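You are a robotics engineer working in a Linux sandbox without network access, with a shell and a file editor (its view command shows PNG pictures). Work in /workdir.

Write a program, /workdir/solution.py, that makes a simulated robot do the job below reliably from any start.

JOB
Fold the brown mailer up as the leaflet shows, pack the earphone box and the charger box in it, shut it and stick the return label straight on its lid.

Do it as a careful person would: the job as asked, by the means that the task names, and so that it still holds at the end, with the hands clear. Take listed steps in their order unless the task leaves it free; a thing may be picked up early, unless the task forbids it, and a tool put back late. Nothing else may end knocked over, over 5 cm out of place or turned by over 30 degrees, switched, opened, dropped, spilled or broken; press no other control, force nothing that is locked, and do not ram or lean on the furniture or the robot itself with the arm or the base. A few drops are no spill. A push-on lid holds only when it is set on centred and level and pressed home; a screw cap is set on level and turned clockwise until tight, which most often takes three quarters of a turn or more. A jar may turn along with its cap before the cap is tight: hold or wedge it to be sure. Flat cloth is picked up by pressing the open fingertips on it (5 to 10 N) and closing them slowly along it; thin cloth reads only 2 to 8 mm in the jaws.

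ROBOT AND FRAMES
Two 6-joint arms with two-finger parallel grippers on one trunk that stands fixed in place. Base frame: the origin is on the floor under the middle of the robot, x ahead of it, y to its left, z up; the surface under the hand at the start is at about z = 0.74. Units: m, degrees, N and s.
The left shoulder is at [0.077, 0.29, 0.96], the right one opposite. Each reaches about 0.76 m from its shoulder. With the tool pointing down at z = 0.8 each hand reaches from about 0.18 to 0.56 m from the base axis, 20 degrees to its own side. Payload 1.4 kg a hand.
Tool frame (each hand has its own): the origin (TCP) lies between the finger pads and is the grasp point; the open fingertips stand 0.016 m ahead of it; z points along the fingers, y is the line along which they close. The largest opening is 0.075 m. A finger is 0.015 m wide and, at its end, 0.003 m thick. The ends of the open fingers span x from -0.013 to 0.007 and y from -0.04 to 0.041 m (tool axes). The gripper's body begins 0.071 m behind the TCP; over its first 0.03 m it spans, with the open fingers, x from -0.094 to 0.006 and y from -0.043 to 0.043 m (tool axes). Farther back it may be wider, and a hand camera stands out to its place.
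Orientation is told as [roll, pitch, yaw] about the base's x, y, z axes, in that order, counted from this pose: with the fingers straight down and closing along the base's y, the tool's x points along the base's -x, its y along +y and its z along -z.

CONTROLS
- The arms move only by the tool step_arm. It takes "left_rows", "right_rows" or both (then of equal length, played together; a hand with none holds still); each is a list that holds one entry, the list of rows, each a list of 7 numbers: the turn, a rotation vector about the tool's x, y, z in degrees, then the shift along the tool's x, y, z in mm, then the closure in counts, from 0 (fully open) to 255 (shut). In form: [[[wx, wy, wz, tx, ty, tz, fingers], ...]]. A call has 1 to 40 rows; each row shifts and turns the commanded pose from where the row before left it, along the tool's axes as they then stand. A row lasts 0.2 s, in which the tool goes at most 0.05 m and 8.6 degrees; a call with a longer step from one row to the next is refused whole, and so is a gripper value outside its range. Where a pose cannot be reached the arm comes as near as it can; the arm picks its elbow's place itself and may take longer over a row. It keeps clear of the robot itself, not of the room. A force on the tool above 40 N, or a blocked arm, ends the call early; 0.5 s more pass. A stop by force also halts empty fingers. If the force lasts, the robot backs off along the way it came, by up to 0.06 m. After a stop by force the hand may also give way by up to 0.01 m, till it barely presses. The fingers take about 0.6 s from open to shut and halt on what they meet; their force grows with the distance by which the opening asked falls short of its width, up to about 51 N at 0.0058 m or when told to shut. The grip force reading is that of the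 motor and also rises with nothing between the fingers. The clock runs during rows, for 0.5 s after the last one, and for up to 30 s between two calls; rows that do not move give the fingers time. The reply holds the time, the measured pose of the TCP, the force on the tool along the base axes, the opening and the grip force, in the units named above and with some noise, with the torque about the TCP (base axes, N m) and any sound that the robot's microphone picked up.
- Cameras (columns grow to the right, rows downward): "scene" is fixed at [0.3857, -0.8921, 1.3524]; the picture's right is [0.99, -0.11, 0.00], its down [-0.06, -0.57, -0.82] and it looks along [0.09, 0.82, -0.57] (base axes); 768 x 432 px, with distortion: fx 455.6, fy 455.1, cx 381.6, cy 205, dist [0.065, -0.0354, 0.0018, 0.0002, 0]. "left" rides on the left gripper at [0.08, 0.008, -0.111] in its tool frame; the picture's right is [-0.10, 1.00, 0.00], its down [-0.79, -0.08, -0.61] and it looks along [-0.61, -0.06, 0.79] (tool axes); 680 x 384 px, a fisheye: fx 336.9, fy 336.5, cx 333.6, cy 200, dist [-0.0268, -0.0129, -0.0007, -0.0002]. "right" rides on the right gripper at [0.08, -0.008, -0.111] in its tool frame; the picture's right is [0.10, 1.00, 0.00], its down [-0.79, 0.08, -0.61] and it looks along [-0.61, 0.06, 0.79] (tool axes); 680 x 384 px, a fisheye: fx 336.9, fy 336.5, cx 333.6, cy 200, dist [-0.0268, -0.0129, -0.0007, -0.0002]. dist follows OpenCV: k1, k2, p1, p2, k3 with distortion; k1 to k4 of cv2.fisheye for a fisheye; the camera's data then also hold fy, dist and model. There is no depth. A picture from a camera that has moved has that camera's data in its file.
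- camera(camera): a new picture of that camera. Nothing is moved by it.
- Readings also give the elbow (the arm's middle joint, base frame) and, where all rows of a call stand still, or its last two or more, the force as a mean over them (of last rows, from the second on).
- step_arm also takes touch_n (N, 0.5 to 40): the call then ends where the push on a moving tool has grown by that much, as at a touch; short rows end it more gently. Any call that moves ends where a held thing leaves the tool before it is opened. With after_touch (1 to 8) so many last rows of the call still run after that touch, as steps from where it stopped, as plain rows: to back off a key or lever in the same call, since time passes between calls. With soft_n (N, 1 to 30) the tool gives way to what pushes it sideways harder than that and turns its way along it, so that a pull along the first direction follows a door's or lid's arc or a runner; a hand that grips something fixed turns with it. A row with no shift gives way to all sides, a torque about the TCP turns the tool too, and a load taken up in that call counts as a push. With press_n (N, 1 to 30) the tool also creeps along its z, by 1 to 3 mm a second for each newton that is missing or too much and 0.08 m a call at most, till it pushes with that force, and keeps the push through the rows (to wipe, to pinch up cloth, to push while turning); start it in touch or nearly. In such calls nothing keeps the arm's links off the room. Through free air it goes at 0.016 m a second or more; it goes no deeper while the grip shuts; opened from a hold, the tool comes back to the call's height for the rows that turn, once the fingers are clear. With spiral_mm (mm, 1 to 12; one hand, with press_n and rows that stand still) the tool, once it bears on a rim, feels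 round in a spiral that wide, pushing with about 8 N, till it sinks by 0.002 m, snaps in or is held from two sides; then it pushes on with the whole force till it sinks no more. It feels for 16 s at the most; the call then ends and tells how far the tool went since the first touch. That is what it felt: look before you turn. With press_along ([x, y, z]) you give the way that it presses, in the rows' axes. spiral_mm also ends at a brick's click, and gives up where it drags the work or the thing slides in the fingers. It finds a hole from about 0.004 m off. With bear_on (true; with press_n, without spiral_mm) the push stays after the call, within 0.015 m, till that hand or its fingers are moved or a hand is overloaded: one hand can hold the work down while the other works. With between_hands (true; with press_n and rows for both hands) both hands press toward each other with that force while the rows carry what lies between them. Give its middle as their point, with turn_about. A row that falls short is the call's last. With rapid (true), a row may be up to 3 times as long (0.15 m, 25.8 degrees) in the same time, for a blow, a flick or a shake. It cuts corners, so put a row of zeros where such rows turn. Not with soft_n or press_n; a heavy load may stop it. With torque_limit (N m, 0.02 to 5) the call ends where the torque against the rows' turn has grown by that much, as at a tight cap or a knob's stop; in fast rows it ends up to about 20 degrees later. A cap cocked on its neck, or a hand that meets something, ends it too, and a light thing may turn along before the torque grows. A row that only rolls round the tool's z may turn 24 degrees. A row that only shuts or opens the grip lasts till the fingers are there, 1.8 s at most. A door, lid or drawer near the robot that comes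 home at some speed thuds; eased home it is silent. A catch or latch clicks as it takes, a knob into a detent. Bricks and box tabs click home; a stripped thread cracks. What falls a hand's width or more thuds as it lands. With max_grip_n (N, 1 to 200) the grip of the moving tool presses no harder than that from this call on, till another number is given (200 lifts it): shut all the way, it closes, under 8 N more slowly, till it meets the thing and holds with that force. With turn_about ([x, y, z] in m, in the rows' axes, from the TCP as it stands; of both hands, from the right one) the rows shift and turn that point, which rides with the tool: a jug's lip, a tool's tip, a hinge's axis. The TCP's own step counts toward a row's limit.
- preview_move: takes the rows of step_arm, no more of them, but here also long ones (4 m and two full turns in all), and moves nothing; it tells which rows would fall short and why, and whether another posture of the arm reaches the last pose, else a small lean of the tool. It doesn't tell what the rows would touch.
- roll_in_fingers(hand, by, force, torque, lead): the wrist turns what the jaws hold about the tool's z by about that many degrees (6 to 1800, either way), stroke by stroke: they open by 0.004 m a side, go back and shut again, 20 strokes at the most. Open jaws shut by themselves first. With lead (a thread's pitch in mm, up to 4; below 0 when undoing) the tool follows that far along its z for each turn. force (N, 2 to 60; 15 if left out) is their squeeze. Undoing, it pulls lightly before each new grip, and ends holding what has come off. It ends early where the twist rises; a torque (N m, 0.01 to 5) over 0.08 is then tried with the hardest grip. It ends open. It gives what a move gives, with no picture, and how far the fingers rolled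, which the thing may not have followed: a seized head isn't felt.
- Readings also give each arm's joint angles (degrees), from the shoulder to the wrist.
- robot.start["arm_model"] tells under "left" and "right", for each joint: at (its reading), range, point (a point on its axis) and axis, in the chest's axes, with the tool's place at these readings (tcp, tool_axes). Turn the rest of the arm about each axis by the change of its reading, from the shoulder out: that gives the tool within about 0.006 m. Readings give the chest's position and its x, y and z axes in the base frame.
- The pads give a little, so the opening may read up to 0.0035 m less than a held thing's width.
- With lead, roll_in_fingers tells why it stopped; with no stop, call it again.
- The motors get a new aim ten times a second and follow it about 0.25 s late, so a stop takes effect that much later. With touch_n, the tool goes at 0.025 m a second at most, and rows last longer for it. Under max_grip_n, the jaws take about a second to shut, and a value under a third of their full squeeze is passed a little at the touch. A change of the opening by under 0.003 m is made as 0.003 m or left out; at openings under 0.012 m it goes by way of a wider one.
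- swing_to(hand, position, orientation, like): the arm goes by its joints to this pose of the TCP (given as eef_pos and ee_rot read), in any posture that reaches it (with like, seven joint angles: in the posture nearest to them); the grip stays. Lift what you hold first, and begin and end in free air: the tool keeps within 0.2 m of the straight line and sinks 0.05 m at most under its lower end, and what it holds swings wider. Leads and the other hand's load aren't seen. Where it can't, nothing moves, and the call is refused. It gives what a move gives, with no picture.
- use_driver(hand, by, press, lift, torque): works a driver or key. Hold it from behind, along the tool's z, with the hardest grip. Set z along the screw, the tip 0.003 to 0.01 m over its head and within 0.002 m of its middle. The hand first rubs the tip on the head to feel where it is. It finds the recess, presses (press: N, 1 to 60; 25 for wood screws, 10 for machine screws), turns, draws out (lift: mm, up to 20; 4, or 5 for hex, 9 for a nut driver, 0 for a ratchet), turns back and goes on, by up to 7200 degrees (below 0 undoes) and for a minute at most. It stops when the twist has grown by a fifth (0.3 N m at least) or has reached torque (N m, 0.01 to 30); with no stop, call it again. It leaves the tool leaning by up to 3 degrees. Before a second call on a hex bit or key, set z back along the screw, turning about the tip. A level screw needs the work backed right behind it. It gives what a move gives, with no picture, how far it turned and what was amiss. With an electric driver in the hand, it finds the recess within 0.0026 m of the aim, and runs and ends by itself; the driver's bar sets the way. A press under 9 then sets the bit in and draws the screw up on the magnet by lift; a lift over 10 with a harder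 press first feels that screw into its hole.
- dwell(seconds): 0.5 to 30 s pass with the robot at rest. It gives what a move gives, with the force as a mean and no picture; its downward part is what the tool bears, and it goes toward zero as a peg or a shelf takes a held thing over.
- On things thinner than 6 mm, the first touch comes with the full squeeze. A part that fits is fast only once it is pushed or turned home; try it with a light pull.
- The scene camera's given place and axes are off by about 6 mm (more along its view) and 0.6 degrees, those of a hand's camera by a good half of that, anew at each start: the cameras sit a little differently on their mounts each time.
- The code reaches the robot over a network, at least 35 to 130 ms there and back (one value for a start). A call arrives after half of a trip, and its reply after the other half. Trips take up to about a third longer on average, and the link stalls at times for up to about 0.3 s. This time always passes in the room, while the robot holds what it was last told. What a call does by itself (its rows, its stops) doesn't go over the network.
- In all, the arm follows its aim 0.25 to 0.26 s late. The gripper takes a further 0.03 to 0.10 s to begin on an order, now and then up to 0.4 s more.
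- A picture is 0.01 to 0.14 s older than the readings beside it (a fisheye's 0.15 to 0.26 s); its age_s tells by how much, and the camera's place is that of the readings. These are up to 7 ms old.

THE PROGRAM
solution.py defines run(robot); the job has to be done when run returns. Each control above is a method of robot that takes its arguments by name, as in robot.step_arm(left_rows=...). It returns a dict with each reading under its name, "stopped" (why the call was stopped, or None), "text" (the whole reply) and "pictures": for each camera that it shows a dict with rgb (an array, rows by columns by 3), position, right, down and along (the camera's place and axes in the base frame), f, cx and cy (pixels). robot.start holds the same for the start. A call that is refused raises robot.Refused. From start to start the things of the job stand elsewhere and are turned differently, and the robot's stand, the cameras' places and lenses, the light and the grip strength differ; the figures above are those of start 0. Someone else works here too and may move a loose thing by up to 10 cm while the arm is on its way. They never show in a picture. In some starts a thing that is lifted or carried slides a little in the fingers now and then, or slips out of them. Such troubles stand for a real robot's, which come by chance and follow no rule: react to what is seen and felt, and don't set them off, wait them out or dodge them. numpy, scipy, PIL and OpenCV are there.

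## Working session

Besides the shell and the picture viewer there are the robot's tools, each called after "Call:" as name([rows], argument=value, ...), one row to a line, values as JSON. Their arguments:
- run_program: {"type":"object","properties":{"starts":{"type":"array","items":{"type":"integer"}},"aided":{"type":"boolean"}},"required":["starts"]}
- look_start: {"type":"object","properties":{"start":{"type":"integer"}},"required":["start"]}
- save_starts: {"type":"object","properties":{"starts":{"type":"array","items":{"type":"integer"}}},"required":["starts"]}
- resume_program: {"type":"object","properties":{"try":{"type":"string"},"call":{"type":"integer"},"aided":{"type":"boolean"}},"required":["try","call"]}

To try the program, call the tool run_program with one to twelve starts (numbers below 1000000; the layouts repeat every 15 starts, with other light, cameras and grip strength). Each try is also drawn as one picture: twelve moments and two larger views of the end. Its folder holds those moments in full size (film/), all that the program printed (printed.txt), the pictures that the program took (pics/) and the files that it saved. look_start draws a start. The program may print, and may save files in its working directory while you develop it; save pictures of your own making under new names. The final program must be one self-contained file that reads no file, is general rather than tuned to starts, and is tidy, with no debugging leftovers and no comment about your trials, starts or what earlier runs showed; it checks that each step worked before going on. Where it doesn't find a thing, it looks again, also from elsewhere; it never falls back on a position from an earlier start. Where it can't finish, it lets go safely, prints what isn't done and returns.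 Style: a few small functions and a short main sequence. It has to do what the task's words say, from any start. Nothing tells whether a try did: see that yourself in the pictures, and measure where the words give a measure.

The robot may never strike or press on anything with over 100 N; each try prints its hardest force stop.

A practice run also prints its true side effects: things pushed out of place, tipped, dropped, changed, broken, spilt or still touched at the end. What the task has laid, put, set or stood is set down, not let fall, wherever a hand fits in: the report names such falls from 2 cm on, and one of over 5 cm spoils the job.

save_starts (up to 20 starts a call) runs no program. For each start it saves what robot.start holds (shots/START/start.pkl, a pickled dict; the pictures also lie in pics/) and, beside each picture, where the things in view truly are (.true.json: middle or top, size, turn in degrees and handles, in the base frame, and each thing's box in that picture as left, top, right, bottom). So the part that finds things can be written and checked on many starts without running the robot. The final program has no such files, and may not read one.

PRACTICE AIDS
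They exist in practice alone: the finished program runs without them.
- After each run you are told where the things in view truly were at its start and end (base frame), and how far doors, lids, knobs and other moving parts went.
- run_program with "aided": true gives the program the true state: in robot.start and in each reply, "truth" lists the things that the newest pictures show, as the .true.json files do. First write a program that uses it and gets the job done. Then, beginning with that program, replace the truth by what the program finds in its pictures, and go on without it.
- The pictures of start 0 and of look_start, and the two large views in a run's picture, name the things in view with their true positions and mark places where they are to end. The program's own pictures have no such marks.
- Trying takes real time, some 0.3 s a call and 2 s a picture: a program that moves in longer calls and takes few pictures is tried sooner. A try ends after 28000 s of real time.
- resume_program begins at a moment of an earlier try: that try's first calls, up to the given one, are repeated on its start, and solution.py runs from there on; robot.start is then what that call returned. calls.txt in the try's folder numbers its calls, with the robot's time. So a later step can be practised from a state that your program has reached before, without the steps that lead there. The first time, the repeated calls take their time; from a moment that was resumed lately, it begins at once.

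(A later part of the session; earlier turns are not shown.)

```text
truly, at the start (base frame, m): brown mailer middle [0.267, -0.1, 0.741], turned -60.0 degrees; earphone box middle [0.33, 0.166, 0.749], turned 152.0 degrees; brown mailer inside top [0.27, -0.098, 0.743], turned -60.0 degrees; charger box middle [0.274, 0.266, 0.75], turned 148.0 degrees; return label middle [0.49, 0.195, 0.815], turned -73.0 degrees; brown mailer back wall middle [0.345, -0.055, 0.741], turned to -0.0 degrees (shut 90.0, open 0.0); brown mailer left outer wall middle [0.204, 0.011, 0.741], turned to -0.0 degrees (shut 90.0, open 0.0); brown mailer left back ear middle [0.287, 0.044, 0.741], turned to 0.0 degrees (shut 90.0, open 0.0); brown mailer left lid wing middle [0.369, 0.081, 0.741], turned to 0.0 degrees (shut 90.0, open 0.0); brown mailer front wall middle [0.189, -0.144, 0.741], turned to 0.0 degrees (shut 90.0, open 0.0); brown mailer left wall top middle [0.186, 0.043, 0.741], turned to 0.0 degrees (shut 90.0, open 0.0); brown mailer left front ear middle [0.133, -0.043, 0.741], turned to -0.0 degrees (shut 90.0, open 0.0); label feeder middle [0.529, 0.207, 0.777], turned -73.0 degrees; brown mailer lid middle [0.422, -0.011, 0.741], turned to -0.0 degrees (shut 90.0, open 0.0); brown mailer left inner wall middle [0.168, 0.074, 0.741], turned to 0.0 degrees (shut 90.0, open 0.0); brown mailer right back ear middle [0.401, -0.156, 0.741], turned to 0.0 degrees (shut 90.0, open 0.0)
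truly, at the end (base frame, m): return label middle [0.408, -0.148, 0.808], turned -109.0 degrees; brown mailer right wall top middle [0.388, -0.21, 0.809], turned to 81.0 degrees (shut 90.0, open 0.0); brown mailer right outer wall middle [0.387, -0.214, 0.775], turned to 89.7 degrees (shut 90.0, open 0.0); brown mailer right inner wall middle [0.389, -0.207, 0.777], turned to 98.4 degrees (shut 90.0, open 0.0); brown mailer right lid wing middle [0.394, -0.198, 0.782], turned to 102.9 degrees (shut 90.0, open 0.0); green day flag middle [0.532, 0.393, 0.77], turned -90.0 degrees; label feeder middle [0.529, 0.207, 0.777], turned -73.0 degrees; orange day flag middle [0.532, 0.455, 0.77], turned -90.0 degrees; brown mailer lid middle [0.418, -0.125, 0.806], turned to 91.5 degrees (shut 90.0, open 0.0); purple day flag middle [0.532, 0.517, 0.77], turned -90.0 degrees; brown mailer front wall middle [0.363, -0.107, 0.775], turned to 89.4 degrees (shut 90.0, open 0.0); brown mailer tuck flap middle [0.366, -0.108, 0.774], turned to 88.1 degrees (shut 90.0, open 0.0); brown mailer back wall middle [0.47, -0.143, 0.775], turned to 91.0 degrees (shut 90.0, open 0.0); flag stand middle [0.572, 0.455, 0.751], turned -90.0 degrees; yellow day flag middle [0.612, 0.424, 0.77], turned -90.0 degrees; red day flag middle [0.612, 0.486, 0.77], turned -90.0 degrees
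truly, parts that move: brown mailer back wall turns from 90 (shut) to 0 (open) degrees: -0 at the start, -0 to 146.3 on the way, 91 at the end; brown mailer left outer wall turns from 90 (shut) to 0 (open) degrees: -0 at the start, -0.6 to 90.4 on the way, 89.7 at the end; brown mailer left back ear turns from 90 (shut) to 0 (open) degrees: 0 at the start, -19.6 to 171.7 on the way, 89.5 at the end; brown mailer left lid wing turns from 90 (shut) to 0 (open) degrees: 0 at the start, -0.9 to 172 on the way, 99.3 at the end; brown mailer front wall turns from 90 (shut) to 0 (open) degrees: 0 at the start, 0 to 159.5 on the way, 89.4 at the end; brown mailer left wall top turns from 90 (shut) to 0 (open) degrees: 0 at the start, -0.5 to 99.1 on the way, 80.9 at the end; brown mailer left front ear turns from 90 (shut) to 0 (open) degrees: -0 at the start, -62.2 to 160.6 on the way, 89.5 at the end; brown mailer lid turns from 90 (shut) to 0 (open) degrees: -0 at the start, -4.4 to 91.5 on the way, 91.5 at the end

start 1082: the program ran to its end; ended at 784 s after 526 calls; force stops 0; side effects: none; picture: runs/097_start1082/film.png
truly, at the start (base frame, m): brown mailer middle [0.476, -0.173, 0.741], turned -176.0 degrees; earphone box middle [0.359, 0.197, 0.749], turned 2.0 degrees; brown mailer inside top [0.477, -0.177, 0.743], turned -176.0 degrees; charger box middle [0.368, 0.036, 0.75], turned 29.0 degrees; return label middle [0.52, 0.122, 0.815], turned -121.0 degrees; brown mailer right back ear middle [0.368, -0.27, 0.741], turned to 0.0 degrees (shut 90.0, open 0.0); brown mailer right outer wall middle [0.35, -0.182, 0.741], turned to -0.0 degrees (shut 90.0, open 0.0); brown mailer right wall top middle [0.313, -0.185, 0.741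], turned to -0.0 degrees (shut 90.0, open 0.0); brown mailer right inner wall middle [0.277, -0.187, 0.741], turned to -0.0 degrees (shut 90.0, open 0.0); brown mailer back wall middle [0.483, -0.263, 0.741], turned to -0.0 degrees (shut 90.0, open 0.0); brown mailer right lid wing middle [0.383, -0.359, 0.741], turned to 0.0 degrees (shut 90.0, open 0.0); brown mailer right front ear middle [0.355, -0.093, 0.741], turned to -0.0 degrees (shut 90.0, open 0.0); brown mailer lid middle [0.49, -0.351, 0.741], turned to -0.0 degrees (shut 90.0, open 0.0); brown mailer front wall middle [0.47, -0.083, 0.741], turned to 0.0 degrees (shut 90.0, open 0.0); brown mailer left back ear middle [0.598, -0.252, 0.741], turned to 0.0 degrees (shut 90.0, open 0.0); brown mailer tuck flap middle [0.496, -0.435, 0.741], turned to -0.0 degrees (shut 90.0, open 0.0)
truly, at the end (base frame, m): brown mailer middle [0.382, -0.042, 0.741], turned -92.0 degrees; return label middle [0.378, -0.063, 0.808], turned -92.0 degrees; brown mailer right wall top middle [0.378, -0.133, 0.809], turned to 81.1 degrees (shut 90.0, open 0.0); brown mailer right outer wall middle [0.378, -0.136, 0.775], turned to 89.7 degrees (shut 90.0, open 0.0); brown mailer right inner wall middle [0.379, -0.129, 0.777], turned to 98.3 degrees (shut 90.0, open 0.0); brown mailer right lid wing middle [0.38, -0.119, 0.782], turned to 103.1 degrees (shut 90.0, open 0.0); brown mailer left wall top middle [0.385, 0.048, 0.809], turned to 81.8 degrees (shut 90.0, open 0.0); brown mailer lid middle [0.382, -0.042, 0.806], turned to 91.5 degrees (shut 90.0, open 0.0); brown mailer left front ear middle [0.354, 0.049, 0.774], turned to 89.5 degrees (shut 90.0, open 0.0); brown mailer left outer wall middle [0.385, 0.051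, 0.775], turned to 89.6 degrees (shut 90.0, open 0.0); brown mailer front wall middle [0.325, -0.04, 0.775], turned to 89.4 degrees (shut 90.0, open 0.0); brown mailer tuck flap middle [0.328, -0.04, 0.774], turned to 88.2 degrees (shut 90.0, open 0.0); brown mailer left inner wall middle [0.385, 0.044, 0.777], turned to 97.6 degrees (shut 90.0, open 0.0); brown mailer left lid wing middle [0.386, 0.036, 0.782], turned to 99.2 degrees (shut 90.0, open 0.0); brown mailer back wall middle [0.438, -0.045, 0.775], turned to 91.0 degrees (shut 90.0, open 0.0); label feeder middle [0.555, 0.101, 0.777], turned -121.0 degrees
truly, parts that move: brown mailer right back ear turns from 90 (shut) to 0 (open) degrees: 0 at the start, -18.2 to 172 on the way, 89.5 at the end; brown mailer right outer wall turns from 90 (shut) to 0 (open) degrees: -0 at the start, -0.1 to 90.4 on the way, 89.7 at the end; brown mailer right wall top turns from 90 (shut) to 0 (open) degrees: -0 at the start, -0.2 to 99.2 on the way, 81.1 at the end; brown mailer right inner wall turns from 90 (shut) to 0 (open) degrees: -0 at the start, -0 to 108.8 on the way, 98.3 at the end; brown mailer back wall turns from 90 (shut) to 0 (open) degrees: -0 at the start, -0.1 to 145.8 on the way, 91 at the end; brown mailer right lid wing turns from 90 (shut) to 0 (open) degrees: 0 at the start, -0.4 to 172 on the way, 103.1 at the end; brown mailer right front ear turns from 90 (shut) to 0 (open) degrees: -0 at the start, -61.2 to 171.2 on the way, 89.5 at the end; brown mailer lid turns from 90 (shut) to 0 (open) degrees: -0 at the start, -4.8 to 91.5 on the way, 91.5 at the end

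start 1085: the program ran to its end; ended at 395 s after 265 calls; force stops 0; side effects: return box on the floor; picture: runs/097_start1085/film.png
truly, at the start (base frame, m): brown mailer middle [0.533, -0.334, 0.741], turned 27.0 degrees; earphone box middle [0.476, 0.034, 0.749], turned 94.0 degrees; brown mailer inside top [0.532, -0.33, 0.743], turned 27.0 degrees; charger box middle [0.56, 0.105, 0.75], turned -70.0 degrees; return label middle [0.658, 0.105, 0.815], turned -112.0 degrees; brown mailer left back ear middle [0.391, -0.307, 0.741], turned to 0.0 degrees (shut 90.0, open 0.0); brown mailer left lid wing middle [0.357, -0.224, 0.741], turned to 0.0 degrees (shut 90.0, open 0.0); brown mailer left outer wall middle [0.42, -0.392, 0.741], turned to -0.0 degrees (shut 90.0, open 0.0); brown mailer left wall top middle [0.388, -0.408, 0.741], turned to -0.0 degrees (shut 90.0, open 0.0); brown mailer back wall middle [0.492, -0.253, 0.741], turned to -0.0 degrees (shut 90.0, open 0.0); brown mailer left inner wall middle [0.355, -0.425, 0.741], turned to -0.0 degrees (shut 90.0, open 0.0); brown mailer lid middle [0.452, -0.175, 0.741], turned to -0.0 degrees (shut 90.0, open 0.0); brown mailer left front ear middle [0.471, -0.465, 0.741], turned to -0.0 degrees (shut 90.0, open 0.0); brown mailer tuck flap middle [0.413, -0.099, 0.741], turned to -0.0 degrees (shut 90.0, open 0.0); brown mailer front wall middle [0.574, -0.413, 0.741], turned to 0.0 degrees (shut 90.0, open 0.0); brown mailer right back ear middle [0.595, -0.202, 0.741], turned to 0.0 degrees (shut 90.0, open 0.0)
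truly, at the end (base frame, m): earphone box middle [0.415, 0.161, 0.749], turned 159.0 degrees; brown mailer inside top [0.328, -0.034, 0.051], turned -60.0 degrees; charger box middle [0.56, 0.105, 0.75], turned -70.0 degrees; return label middle [0.658, 0.105, 0.815], turned -112.0 degrees
truly, parts that move: brown mailer left back ear turns from 90 (shut) to 0 (open) degrees: 0 at the start, -2.9 to 0.4 on the way, -1.3 at the end; brown mailer left lid wing turns from 90 (shut) to 0 (open) degrees: 0 at the start, 0 to 0.4 on the way, 0.3 at the end; brown mailer left outer wall turns from 90 (shut) to 0 (open) degrees: -0 at the start, -0.7 to 0.1 on the way, -0 at the end; brown mailer left wall top turns from 90 (shut) to 0 (open) degrees: -0 at the start, -0.6 to 0.4 on the way, -0.1 at the end; brown mailer back wall turns from 90 (shut) to 0 (open) degrees: -0 at the start, -0.1 to 137 on the way, 114.7 at the end; brown mailer left inner wall turns from 90 (shut) to 0 (open) degrees: -0 at the start, -0.1 to 0.7 on the way, 0.1 at the end; brown mailer lid turns from 90 (shut) to 0 (open) degrees: -0 at the start, -1.3 to 2.4 on the way, 2.4 at the end; brown mailer left front ear turns from 90 (shut) to 0 (open) degrees: -0 at the start, -72.3 to 0.2 on the way, -37.5 at the end
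Could not stand the back wall up, as the back wall has slipped off the finger.
Could not stand the back wall up, as the mailer is not to be seen.
Could not stand the back wall up, as the mailer is not to be seen.
Could not stand the back wall up, as the mailer is not to be seen.
Stopped. Not done: stand the back wall up, turn the right ears in, turn the left ears in, fold the left side, fold the right side, bring the mailer round, pack the earphone box, pack the charger box, fold the flap, fold the wings, shut the lid, take the label, stick the label on, smooth the label

start 1094: the program ran to its end; ended at 742 s after 508 calls; force stops 0; side effects: none; picture: runs/097_start1094/film.png
truly, at the start (base frame, m): brown mailer middle [0.425, -0.273, 0.741], turned -68.0 degrees; earphone box middle [0.393, 0.068, 0.749], turned 163.0 degrees; brown mailer inside top [0.429, -0.272, 0.743], turned -68.0 degrees; charger box middle [0.495, 0.078, 0.75], turned 115.0 degrees; return label middle [0.678, 0.036, 0.815], turned -88.0 degrees; brown mailer left front ear middle [0.299, -0.201, 0.741], turned to -0.0 degrees (shut 90.0, open 0.0); brown mailer front wall middle [0.342, -0.307, 0.741], turned to 0.0 degrees (shut 90.0, open 0.0); brown mailer left outer wall middle [0.377, -0.156, 0.741], turned to -0.0 degrees (shut 90.0, open 0.0); brown mailer left wall top middle [0.363, -0.122, 0.741], turned to 0.0 degrees (shut 90.0, open 0.0); brown mailer left inner wall middle [0.349, -0.088, 0.741], turned to 0.0 degrees (shut 90.0, open 0.0); brown mailer right front ear middle [0.387, -0.413, 0.741], turned to -0.0 degrees (shut 90.0, open 0.0); brown mailer left back ear middle [0.463, -0.133, 0.741], turned to 0.0 degrees (shut 90.0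, open 0.0); brown mailer back wall middle [0.508, -0.239, 0.741], turned to -0.0 degrees (shut 90.0, open 0.0); brown mailer right outer wall middle [0.474, -0.39, 0.741], turned to -0.0 degrees (shut 90.0, open 0.0); brown mailer right wall top middle [0.488, -0.425, 0.741], turned to 0.0 degrees (shut 90.0, open 0.0); brown mailer right back ear middle [0.551, -0.346, 0.741], turned to 0.0 degrees (shut 90.0, open 0.0)
truly, at the end (base frame, m): brown mailer middle [0.409, -0.072, 0.741], turned -101.0 degrees; return label middle [0.408, -0.092, 0.808], turned -100.0 degrees; brown mailer right wall top middle [0.392, -0.161, 0.809], turned to 80.5 degrees (shut 90.0, open 0.0); brown mailer right outer wall middle [0.391, -0.164, 0.775], turned to 89.7 degrees (shut 90.0, open 0.0); brown mailer right inner wall middle [0.392, -0.157, 0.777], turned to 98.8 degrees (shut 90.0, open 0.0); brown mailer right lid wing middle [0.396, -0.147, 0.782], turned to 103.1 degrees (shut 90.0, open 0.0); brown mailer lid middle [0.41, -0.072, 0.806], turned to 91.5 degrees (shut 90.0, open 0.0); brown mailer front wall middle [0.353, -0.061, 0.775], turned to 89.4 degrees (shut 90.0, open 0.0); brown mailer tuck flap middle [0.356, -0.062, 0.774], turned to 88.1 degrees (shut 90.0, open 0.0); brown mailer back wall middle [0.464, -0.083, 0.775], turned to 91.0 degrees (shut 90.0, open 0.0); brown mailer left wall top middle [0.427, 0.016, 0.809], turned to 80.9 degrees (shut 90.0, open 0.0); brown mailer left outer wall middle [0.427, 0.019, 0.775], turned to 89.7 degrees (shut 90.0, open 0.0); brown mailer left inner wall middle [0.426, 0.012, 0.777], turned to 98.4 degrees (shut 90.0, open 0.0); brown mailer left lid wing middle [0.426, 0.004, 0.782], turned to 99.4 degrees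 (shut 90.0, open 0.0); orange day flag middle [0.682, 0.355, 0.77], turned -90.0 degrees; green day flag middle [0.682, 0.293, 0.77], turned -90.0 degrees
truly, parts that move: brown mailer left front ear turns from 90 (shut) to 0 (open) degrees: -0 at the start, -56.7 to 170.8 on the way, 89.5 at the end; brown mailer front wall turns from 90 (shut) to 0 (open) degrees: 0 at the start, -0.1 to 157.8 on the way, 89.4 at the end; brown mailer left outer wall turns from 90 (shut) to 0 (open) degrees: -0 at the start, -0.6 to 90.4 on the way, 89.7 at the end; brown mailer left wall top turns from 90 (shut) to 0 (open) degrees: 0 at the start, -0.5 to 99 on the way, 80.9 at the end; brown mailer left inner wall turns from 90 (shut) to 0 (open) degrees: 0 at the start, 0 to 110.7 on the way, 98.4 at the end; brown mailer right front ear turns from 90 (shut) to 0 (open) degrees: -0 at the start, -56.7 to 172 on the way, 89.5 at the end; brown mailer left back ear turns from 90 (shut) to 0 (open) degrees: 0 at the start, -19.1 to 170.9 on the way, 89.5 at the end; brown mailer back wall turns from 90 (shut) to 0 (open) degrees: -0 at the start, -0 to 146 on the way, 91 at the end
```

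```bash
cd /workdir; ls runs | tail -30; cat runs/097_start1085/printed.txt; echo ------; cat runs/097_start1054/printed.txt
```

```text
093_start1049
093_start1055
093_start1058
093_start1064
094_start1049
095_start1049
096_start1059
096_start1060
096_start1061
096_start1063
096_start1065
096_start1066
096_start1068
096_start1069
096_start1070
096_start1071
096_start1073
096_start1079
097_start1045
097_start1054
097_start1057
097_start1062
097_start1067
097_start1072
097_start1074
097_start1077
097_start1078
097_start1082
097_start1085
097_start1094
Could not stand the back wall up, as the back wall has slipped off the finger.
Could not stand the back wall up, as the mailer is not to be seen.
Could not stand the back wall up, as the mailer is not to be seen.
Could not stand the back wall up, as the mailer is not to be seen.
Stopped. Not done: stand the back wall up, turn the right ears in, turn the left ears in, fold the left side, fold the right side, bring the mailer round, pack the earphone box, pack the charger box, fold the flap, fold the wings, shut the lid, take the label, stick the label on, smooth the label
------
Could not pack the charger box, as a move was stopped.
Could not pack the charger box, as the mailer is not to be seen.
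Could not pack the charger box, as the mailer is not to be seen.
Could not pack the charger box, as the mailer is not to be seen.
Stopped. Not done: pack the charger box, fold the flap, fold the wings, shut the lid, take the label, stick the label on, smooth the label
```

View /workdir/runs/097_start1085/film.png

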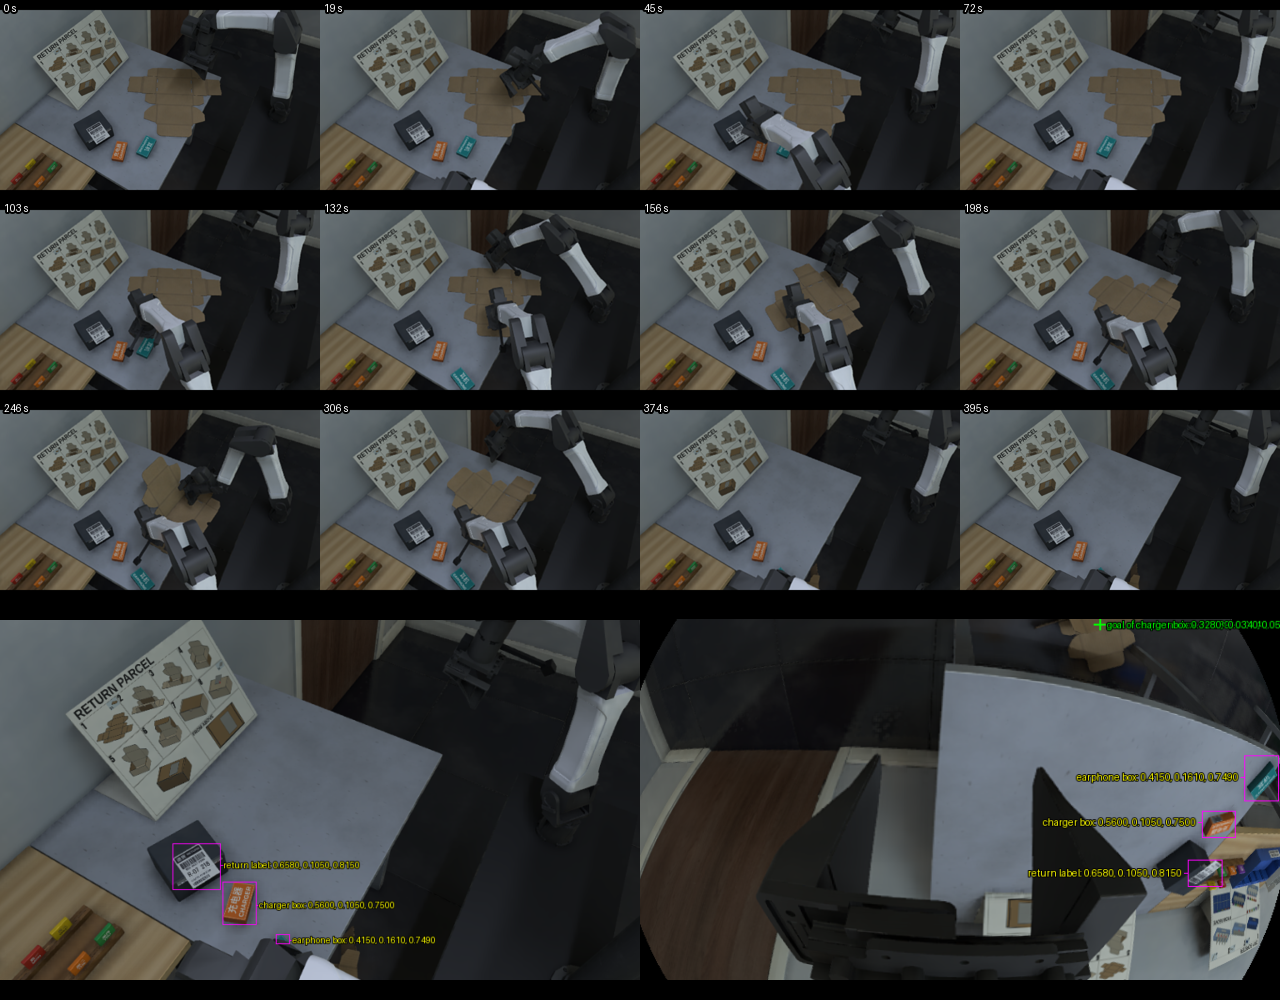

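View /workdir/runs/097_start1054/film.png

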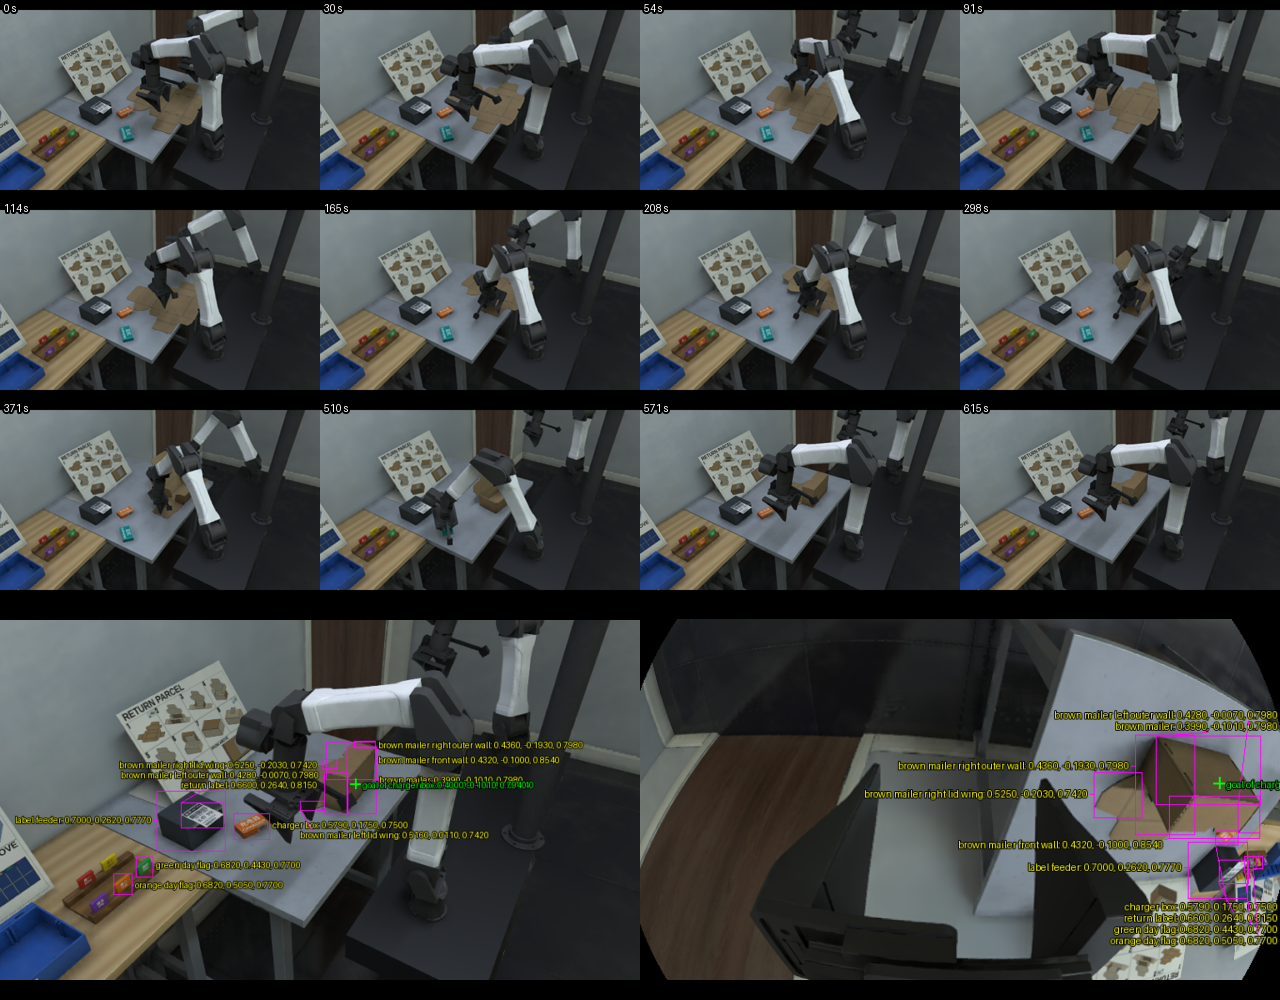

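```bash
cd /workdir; cat job.py | head -400; wc -l *.py
```

```text
import contextlib
import re
from see import *

# ---------------------------------------------------------------- moving and looking
FAST = dict(speed=45, spin=8)
WIDE = dict(slide=(20, 5), reaches=(40, 30, 20, 12, 8, 5, 4, 4))
FREE = np.zeros(6)


class Hand(Arm):
    """An arm that works at the mailer. In the places given to it, +X is the mailer's side that is its own.

    A waypoint is a pose of the tool with the force and torque that it is to push with there."""

    def __init__(self, start, side):
        super().__init__(start, side)
        self.flip = np.diag([-self.sign, 1, 1.])
        self.box, self.shift = np.eye(4), np.zeros(3)

    def at(self, x, y, z, yaw=0, pitch=0, lean=0, finger=0, push=(0, 0, 0), twist=(0, 0, 0), roll=0, box=None):
        """A waypoint: a fingertip at (x, y, z) mm, the wrist pitched toward the camera and leaning outward."""
        R = rx(roll) @ rz(yaw) @ ry(lean) @ rx(pitch) @ NATURAL
        p = (np.array([x, y, z]) - R @ (6.5, -finger, 16)) * MM
        torque = np.cross(R @ (6.5, -finger, 0) * MM, push) + twist
        box = self.box if box is None else box
        M, B = pose(self.flip @ R @ np.diag([1, -self.sign, 1]), self.flip @ p), box[:3, :3] @ self.flip
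        return box @ M, np.r_[B @ push, -self.sign * B @ torque]

    def over(self, place, z, push=(0, 0, 0), pitch=0):
        """A waypoint z mm over a place on the table, with the tool tilted as far as the reach asks."""
        x, y = place[:2] - self.points[0, :2]
        pitch = max(pitch, np.interp(np.hypot(x, y), [.3, .45, .66], [0, 15, 45]))
        box = on_table(*place[:2], np.degrees(np.arctan2(y, x)) - 90)
        return self.at(0, 0, z, pitch=pitch, push=self.flip @ box[:3, :3].T @ push, box=box)

    def tip(self, finger=0, M=None):
        M = self.now if M is None else M
        return self.flip @ apply(inv(self.box) @ M, (.0065, self.sign * finger * MM, .016)) / MM

    def route(self, waypoints, speed, spin):
        steps, (A, a) = [], (self.goal, self.push)
        for B, b in waypoints:
            count = int(np.ceil(max(np.linalg.norm(B[:3, 3] - A[:3, 3]) / MM / speed, np.linalg.norm(b - a) / 4,
                                    np.degrees(np.linalg.norm(turn_of(B @ inv(A)))) / spin, 1)))
            steps += [(blend(A, B, t), a + (b - a) * t) for t in np.arange(1, count + 1) / count]
            A, a = B, b
        return steps

    def home(self, aside=.33):
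        aside = max(aside, self.sign * self.box[1, 3] + .28)
        return pose(ry(-10) @ DOWN, (.31, self.sign * aside, .97)), FREE

    def stay(self):
        return self.goal, self.push

    def lifted(self, z):
        """The waypoint straight over the present one, with the fingertips at least z mm high."""
        return raised(self.stay(), max(0, z - self.tip()[2]))

    def shifted(self, x, y, z):
        return pose(p=self.box[:3, :3] @ self.flip @ (x, y, z) * MM) @ self.goal, FREE


def on_table(x, y, yaw):
    return pose(rz(yaw), (x, y, TABLE))


def raised(waypoint, by):
    return pose(p=(0, 0, by * MM)) @ waypoint[0], FREE


def counts(opening):
    return int(round(SHUT * (1 - min(opening, 75) / 75)))


def arc(angle):
    """The unit vectors along and across a panel that is folded by this angle: (outward, up) each."""
    c, s = np.cos(np.radians(angle)), np.sin(np.radians(angle))
    return np.array([c, s]), np.array([-s, c])


def require(condition, trouble):
    if not condition:
        raise Failed(trouble)


class Job:
    """The robot, and what it knows of the table and of the mailer's pose and creases."""

    def __init__(self, robot):
        self.robot, self.site = robot, Site()
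        self.hands = self.left, self.right = Hand(robot.start, 'left'), Hand(robot.start, 'right')
        self.white = {name: table_colour(picture) for name, picture in robot.start['pictures'].items()}
        self.box, self.angles, self.done, self.heard, self.stops = np.eye(4), {}, set(), '', []
        self.carried = self.landing = self.closing = self.grasp = None
        self.again = False

    def call(self, name, **arguments):
        reply = getattr(self.robot, name)(**arguments)
        self.reply = reply  #dev
        self.heard += ''.join(re.findall('heard: .*', reply['text']))
        for hand in self.hands:
            hand.read(reply)
        return reply

    def move(self, paths, speed=30, spin=5., give=GIVE, **options):
        """Takes each hand along its waypoints, together."""
        steps = {hand: hand.route(waypoints, speed, spin) for hand, waypoints in paths.items()}
        count, done = max(map(len, steps.values())), 0
        for hand in paths:
            hand.give = give
        while done < count:
            rows, belongs, aims, before = {hand: [] for hand in steps}, [], [], [dict(vars(hand)) for hand in self.hands]
            try:
                while done < count and len(belongs) < 34:
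                    moves = {hand: hand.advance(*path[min(done, len(path) - 1)]) for hand, path in steps.items()}
                    self.worst = max(self.worst, *(hand.shortfall for hand in steps))  #dev
                    require(all(hand.shortfall < .04 for hand in steps), 'a place is out of reach')
                    parts = 1 + int(max(max(np.linalg.norm(S[:3, 3]) / .048, np.linalg.norm(turn_of(S)) / .145) for S in moves.values()))
                    belongs += [done] * parts
                    aims += [{hand: hand.aim for hand in steps}] * parts
                    done += 1
                    for hand, S in moves.items():
                        rows[hand] += hand.rows(S, parts)
                reply = self.call('step_arm', **{hand.side + '_rows': [r] for hand, r in rows.items()}, **options)
            except (Failed, self.robot.Refused) as refusal:
                for hand, state in zip(self.hands, before):
                    vars(hand).update(state)
                raise Failed(str(refusal)) from None
            if reply['stopped']:
                for hand in self.hands:
                    steps.setdefault(hand, [hand.stay()])
                    hand.take_up()
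                    hand.unsure = True
                if 'left the tool' not in reply['text']:
                    self.stops += [hand.now for hand in paths]
                    raise Stopped('a move was stopped')
                require(not self.landing or self.landing[0].opening > MM, 'the mailer has slipped from the fingers')
                done = belongs[int(re.search(r'stopped in row (\d+)', reply['text'])[1]) - 1] if 'stopped in row' in reply['text'] else done - 1
            elif short := re.search(r'row (\d+): .*?short by ([\d.]+)', reply['text']):
                for hand, aim in aims[int(short[1]) - 1].items():
                    hand.aim, hand.unsure = aim, True
                    if hand.side + ' hand out of reach' in reply['text']:
                        hand.guess_aim()
                if float(short[2]) > .015 and not any(hand.push.any() for hand in steps):
                    self.stops += [hand.now for hand in paths]
                    raise Failed('a place is out of reach')
                done = belongs[int(short[1]) - 1] + 1

    def go(self, hand, *waypoints, grip=None, **options):
        if grip is not None:
            hand.grip = grip
        self.move({hand: waypoints}, **options)

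    def insist(self, hand, waypoints, holder=None, **options):
        """Goes from waypoint to waypoint; the arms stiffen by as much as they are off their places."""
        if holder:
            holder.extra, holder.wanted = holder.extra + holder.wanted - holder.q, holder.q
        for waypoint in waypoints:
            self.move({hand: [waypoint], **({holder: [holder.stay()]} if holder else {})}, **options)
            for h in filter(None, (hand, holder)):
                h.extra = np.clip(h.extra + .7 * (h.wanted - h.q), -EFFORT, EFFORT)

    def relax(self):
        self.left.extra, self.right.extra = np.zeros((2, 6))

    def swing(self, hand, q):
        """Takes the arm through free air to these joint angles; its commanded pose is then known anew."""
        M = hand.fk(q)
        self.call('swing_to', hand=hand.side, position=M[:3, 3].tolist(), like=np.insert(np.degrees(q), 2, 0).tolist(),
                  orientation=Rotation.from_matrix(M[:3, :3] @ DOWN).as_euler('xyz', degrees=True).tolist())
        hand.take_up()
        hand.aim, hand.wanted, hand.unsure = M, q, False

    def picture(self, name):
        """A new picture, in colours relative to the table's, with the camera's pose."""
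        picture, hand = self.robot.camera(camera=name)['pictures'][name], getattr(self, name, None)
        rgb, camera = picture['rgb'] / self.white[name], camera_pose(picture)
        if hand:
            camera = hand.now @ hand.mount
            rgb[hidden(picture, hand)] = np.nan
        return {**picture, 'raw': picture['rgb'], 'rgb': rgb, 'pose': camera}

    def view(self, hand):
        """A picture from a hand that has come to rest."""
        for _ in range(4):
            before = hand.reading
            self.go(hand, hand.stay())
            if np.linalg.norm((hand.reading - before)[:3, 3]) < 1.5 * MM:
                break
        if not hand.push.any() and not hand.extra.any() and (hand.unsure or np.linalg.norm((hand.now - hand.goal)[:3, 3]) > 9 * MM):
            self.tell(hand, 'DESYNC')  #dev
            with contextlib.suppress(self.robot.Refused):
                self.swing(hand, hand.wanted)
        return self.picture(hand.side)

    def place(self, box):
        """Takes the mailer to lie there, and carries over what each hand had found of its own error."""
        for hand in self.hands:
            hand.box = box @ inv(self.box) @ hand.box
        self.box = box

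    def look(self, hand, loose=None, slide=(2, 1), reaches=(16, 10, 6, 4, 4)):
        """Finds the mailer anew, as this hand has to reach for it, and measures the loose creases.

        Each loose crease comes with the degrees that it may be off, or with the angles about which it may stand."""
        picture, loose = self.view(hand), loose or {}
        choices = {name: angles for name, angles in loose.items() if isinstance(angles, tuple)}
        loose = {**loose, **dict.fromkeys(choices, 8)}

        def fit(box, angles):
            return (box, *track(picture, inv(box) @ picture['pose'], angles, loose, (3, .8), slide, reaches))

        def better(*fits):
            return max(fits, key=lambda f: f[4] * f[5])

        best = fit(self.box, {**self.angles, **{name: angles[0] for name, angles in choices.items()}})
        for name, angles in choices.items():
            best = better(best, *[fit(self.box, {**best[3], name: angle}) for angle in angles[1:]])
        if best[5] < .45 and slide == WIDE['slide']:
            other = fit(find_mailer(picture, best[3], self.box)[1], best[3])
            other = better(other, fit(other[0] @ other[2], best[3]))
            self.note('second guess', best[4:], other[4:], other[0][:2, 3] / MM, heading(other[0]))  #dev
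            best = other if other[4] * other[5] > 1.7 * best[4] * best[5] and other[5] > .52 else best
        box, seen, slid, angles, count, share = best
        self.fit = count, share  #dev
        if count < 40 or share < .28:
            return False
        self.place(box @ slid)
        R, tip = self.box[:3, :3], apply(hand.now, (0, 0, .016))
        hand.box = pose(R, tip - R @ apply(seen @ inv(picture['pose']), tip))
        self.angles = angles
        return True

    def watch(self, hand, loose):
        """Measures the loose creases while the other hand is at work, and leaves the mailer's pose as that hand knows it."""
        known = self.box, self.left.box, self.right.box
        seen = self.look(hand, loose, **WIDE)
        self.box, self.left.box, self.right.box = known
        return seen

    def sight(self, hand, *waypoints, loose=None, grip=None):
        """Goes to a place near the mailer and finds the mailer from there; follows it if it has moved."""
        self.go(hand, *waypoints, grip=grip, speed=38, spin=7)
        for _ in range(3):
            local = inv(hand.box) @ hand.goal
            if not self.look(hand, loose, **WIDE):
                raise Lost('the mailer is not to be seen')
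            if np.linalg.norm((hand.box @ local - hand.goal)[:3, 3]) < 18 * MM:
                return
            self.go(hand, (hand.box @ local, FREE))

    def find_anew(self):
        """Looks for the mailer all over the table, with every camera."""
        pictures = [self.picture(name) for name in ('scene', 'left', 'right')]
        score, box = max((find_mailer(picture, self.angles, self.box, 60) for picture in pictures), key=lambda found: found[0])
        self.note('anew %.2f' % score, box[:2, 3] / MM, round(heading(box)), self.where())  #dev
        if score > .35:
            self.place(box)

    def outline(self):
        """Points on the mailer's edges as it is now folded, in its own frame."""
        return carry(self.angles, OWNER, RIM)[::2]
    15 build.py
    55 clear.py
   306 core.py
   105 dev.py
    79 e1.py
     8 ed.py
     8 ends.py
  2084 final.py
    14 ikt.py
   264 job.py
    54 main.py
    72 mock.py
    72 mock2.py
   149 model.py
    17 mont.py
    12 ms.py
   826 ops.py
   394 plan.py
     8 pm.py
    35 search.py
   148 see.py
  2084 solution.py
    18 st.py
     4 stub.py
    17 t1.py
    15 t10.py
    13 t11.py
    11 t12.py
    12 t13.py
    22 t14.py
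     5 t2.py
    21 t3.py
    23 t4.py
    13 t5.py
    12 t6.py
    13 t7.py
    13 t8.py
    27 t9.py
    23 top.py
    20 tt.py
  7091 total
```

```bash
cd /workdir; tail -60 runs/097_start1085/calls.txt | cut -c1-220; ls runs/097_start1085/pics | tail -30; echo; tail -50 runs/097_start1054/calls.txt | cut -c1-220; ls runs/097_start1054/pics | tail -24
```

```text
206 301.8 s camera
207 306.0 s step_arm
208 306.8 s step_arm
209 306.8 s camera
210 308.3 s step_arm
211 309.1 s step_arm
212 309.2 s camera
213 311.4 s step_arm
214 317.7 s step_arm
215 319.6 s step_arm
216 320.6 s step_arm
217 322.6 s step_arm
218 328.3 s step_arm
219 329.6 s step_arm
220 330.6 s step_arm
221 332.6 s step_arm
222 335.4 s step_arm
223 338.8 s step_arm
224 339.5 s step_arm
225 340.3 s step_arm
226 340.3 s camera
227 341.9 s step_arm
228 342.9 s step_arm
229 344.9 s step_arm
230 349.5 s step_arm
231 350.3 s step_arm
232 351.2 s step_arm
233 353.2 s step_arm
234 354.8 s step_arm
235 354.8 s camera
236 354.9 s camera
237 355.0 s camera
238 359.1 s step_arm
239 359.9 s step_arm
240 359.9 s camera
241 361.4 s step_arm
242 362.4 s step_arm
243 364.4 s step_arm
244 369.1 s step_arm
245 369.9 s step_arm
246 370.9 s step_arm
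247 372.8 s step_arm
248 374.4 s step_arm
249 374.5 s camera
250 374.5 s camera
251 374.6 s camera
252 379.1 s step_arm
253 379.8 s step_arm
254 379.9 s camera
255 381.4 s step_arm
256 382.4 s step_arm
257 384.4 s step_arm
258 389.2 s step_arm
259 390.0 s step_arm
260 390.9 s step_arm
261 392.9 s step_arm
262 394.5 s step_arm
263 394.5 s camera
264 394.6 s camera
265 394.7 s camera
238_right.json
238_right.png
242_right.json
242_right.png
245_right.json
245_right.png
261_left.json
261_left.png
270_scene.json
270_scene.png
271_left.json
271_left.png
272_right.json
272_right.png
275_left.json
275_left.png
285_scene.json
285_scene.png
286_left.json
286_left.png
287_right.json
287_right.png
290_left.json
290_left.png
300_scene.json
300_scene.png
301_left.json
301_left.png
302_right.json
302_right.png

332 541.8 s step_arm
333 545.5 s step_arm
334 546.5 s step_arm
335 547.5 s step_arm
336 549.6 s step_arm
337 551.4 s step_arm
338 554.8 s step_arm
339 555.6 s step_arm
340 556.5 s step_arm
341 557.4 s swing_to
342 557.5 s camera
343 558.9 s step_arm
344 559.9 s step_arm
345 562.0 s step_arm
346 565.3 s step_arm
347 566.1 s step_arm
348 567.1 s step_arm
349 569.2 s step_arm
350 570.9 s step_arm
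351 571.0 s camera
352 571.1 s camera
353 571.3 s camera
354 576.4 s step_arm
355 577.2 s step_arm
356 577.4 s camera
357 578.8 s step_arm
358 579.8 s step_arm
359 581.9 s step_arm
360 586.2 s step_arm
361 587.1 s step_arm
362 588.1 s step_arm
363 590.3 s step_arm
364 592.3 s step_arm
365 592.5 s camera
366 592.6 s camera
367 592.8 s camera
368 598.8 s step_arm
369 599.7 s step_arm
370 599.8 s camera
371 601.4 s step_arm
372 602.7 s step_arm
373 604.8 s step_arm
374 609.0 s step_arm
375 609.9 s step_arm
376 611.0 s step_arm
377 613.2 s step_arm
378 614.8 s step_arm
379 615.0 s camera
380 615.2 s camera
381 615.3 s camera
386_left.json
386_left.png
396_scene.json
396_scene.png
397_left.json
397_left.png
398_right.json
398_right.png
401_left.json
401_left.png
410_scene.json
410_scene.png
411_left.json
411_left.png
412_right.json
412_right.png
415_left.json
415_left.png
424_scene.json
424_scene.png
425_left.json
425_left.png
426_right.json
426_right.png
```

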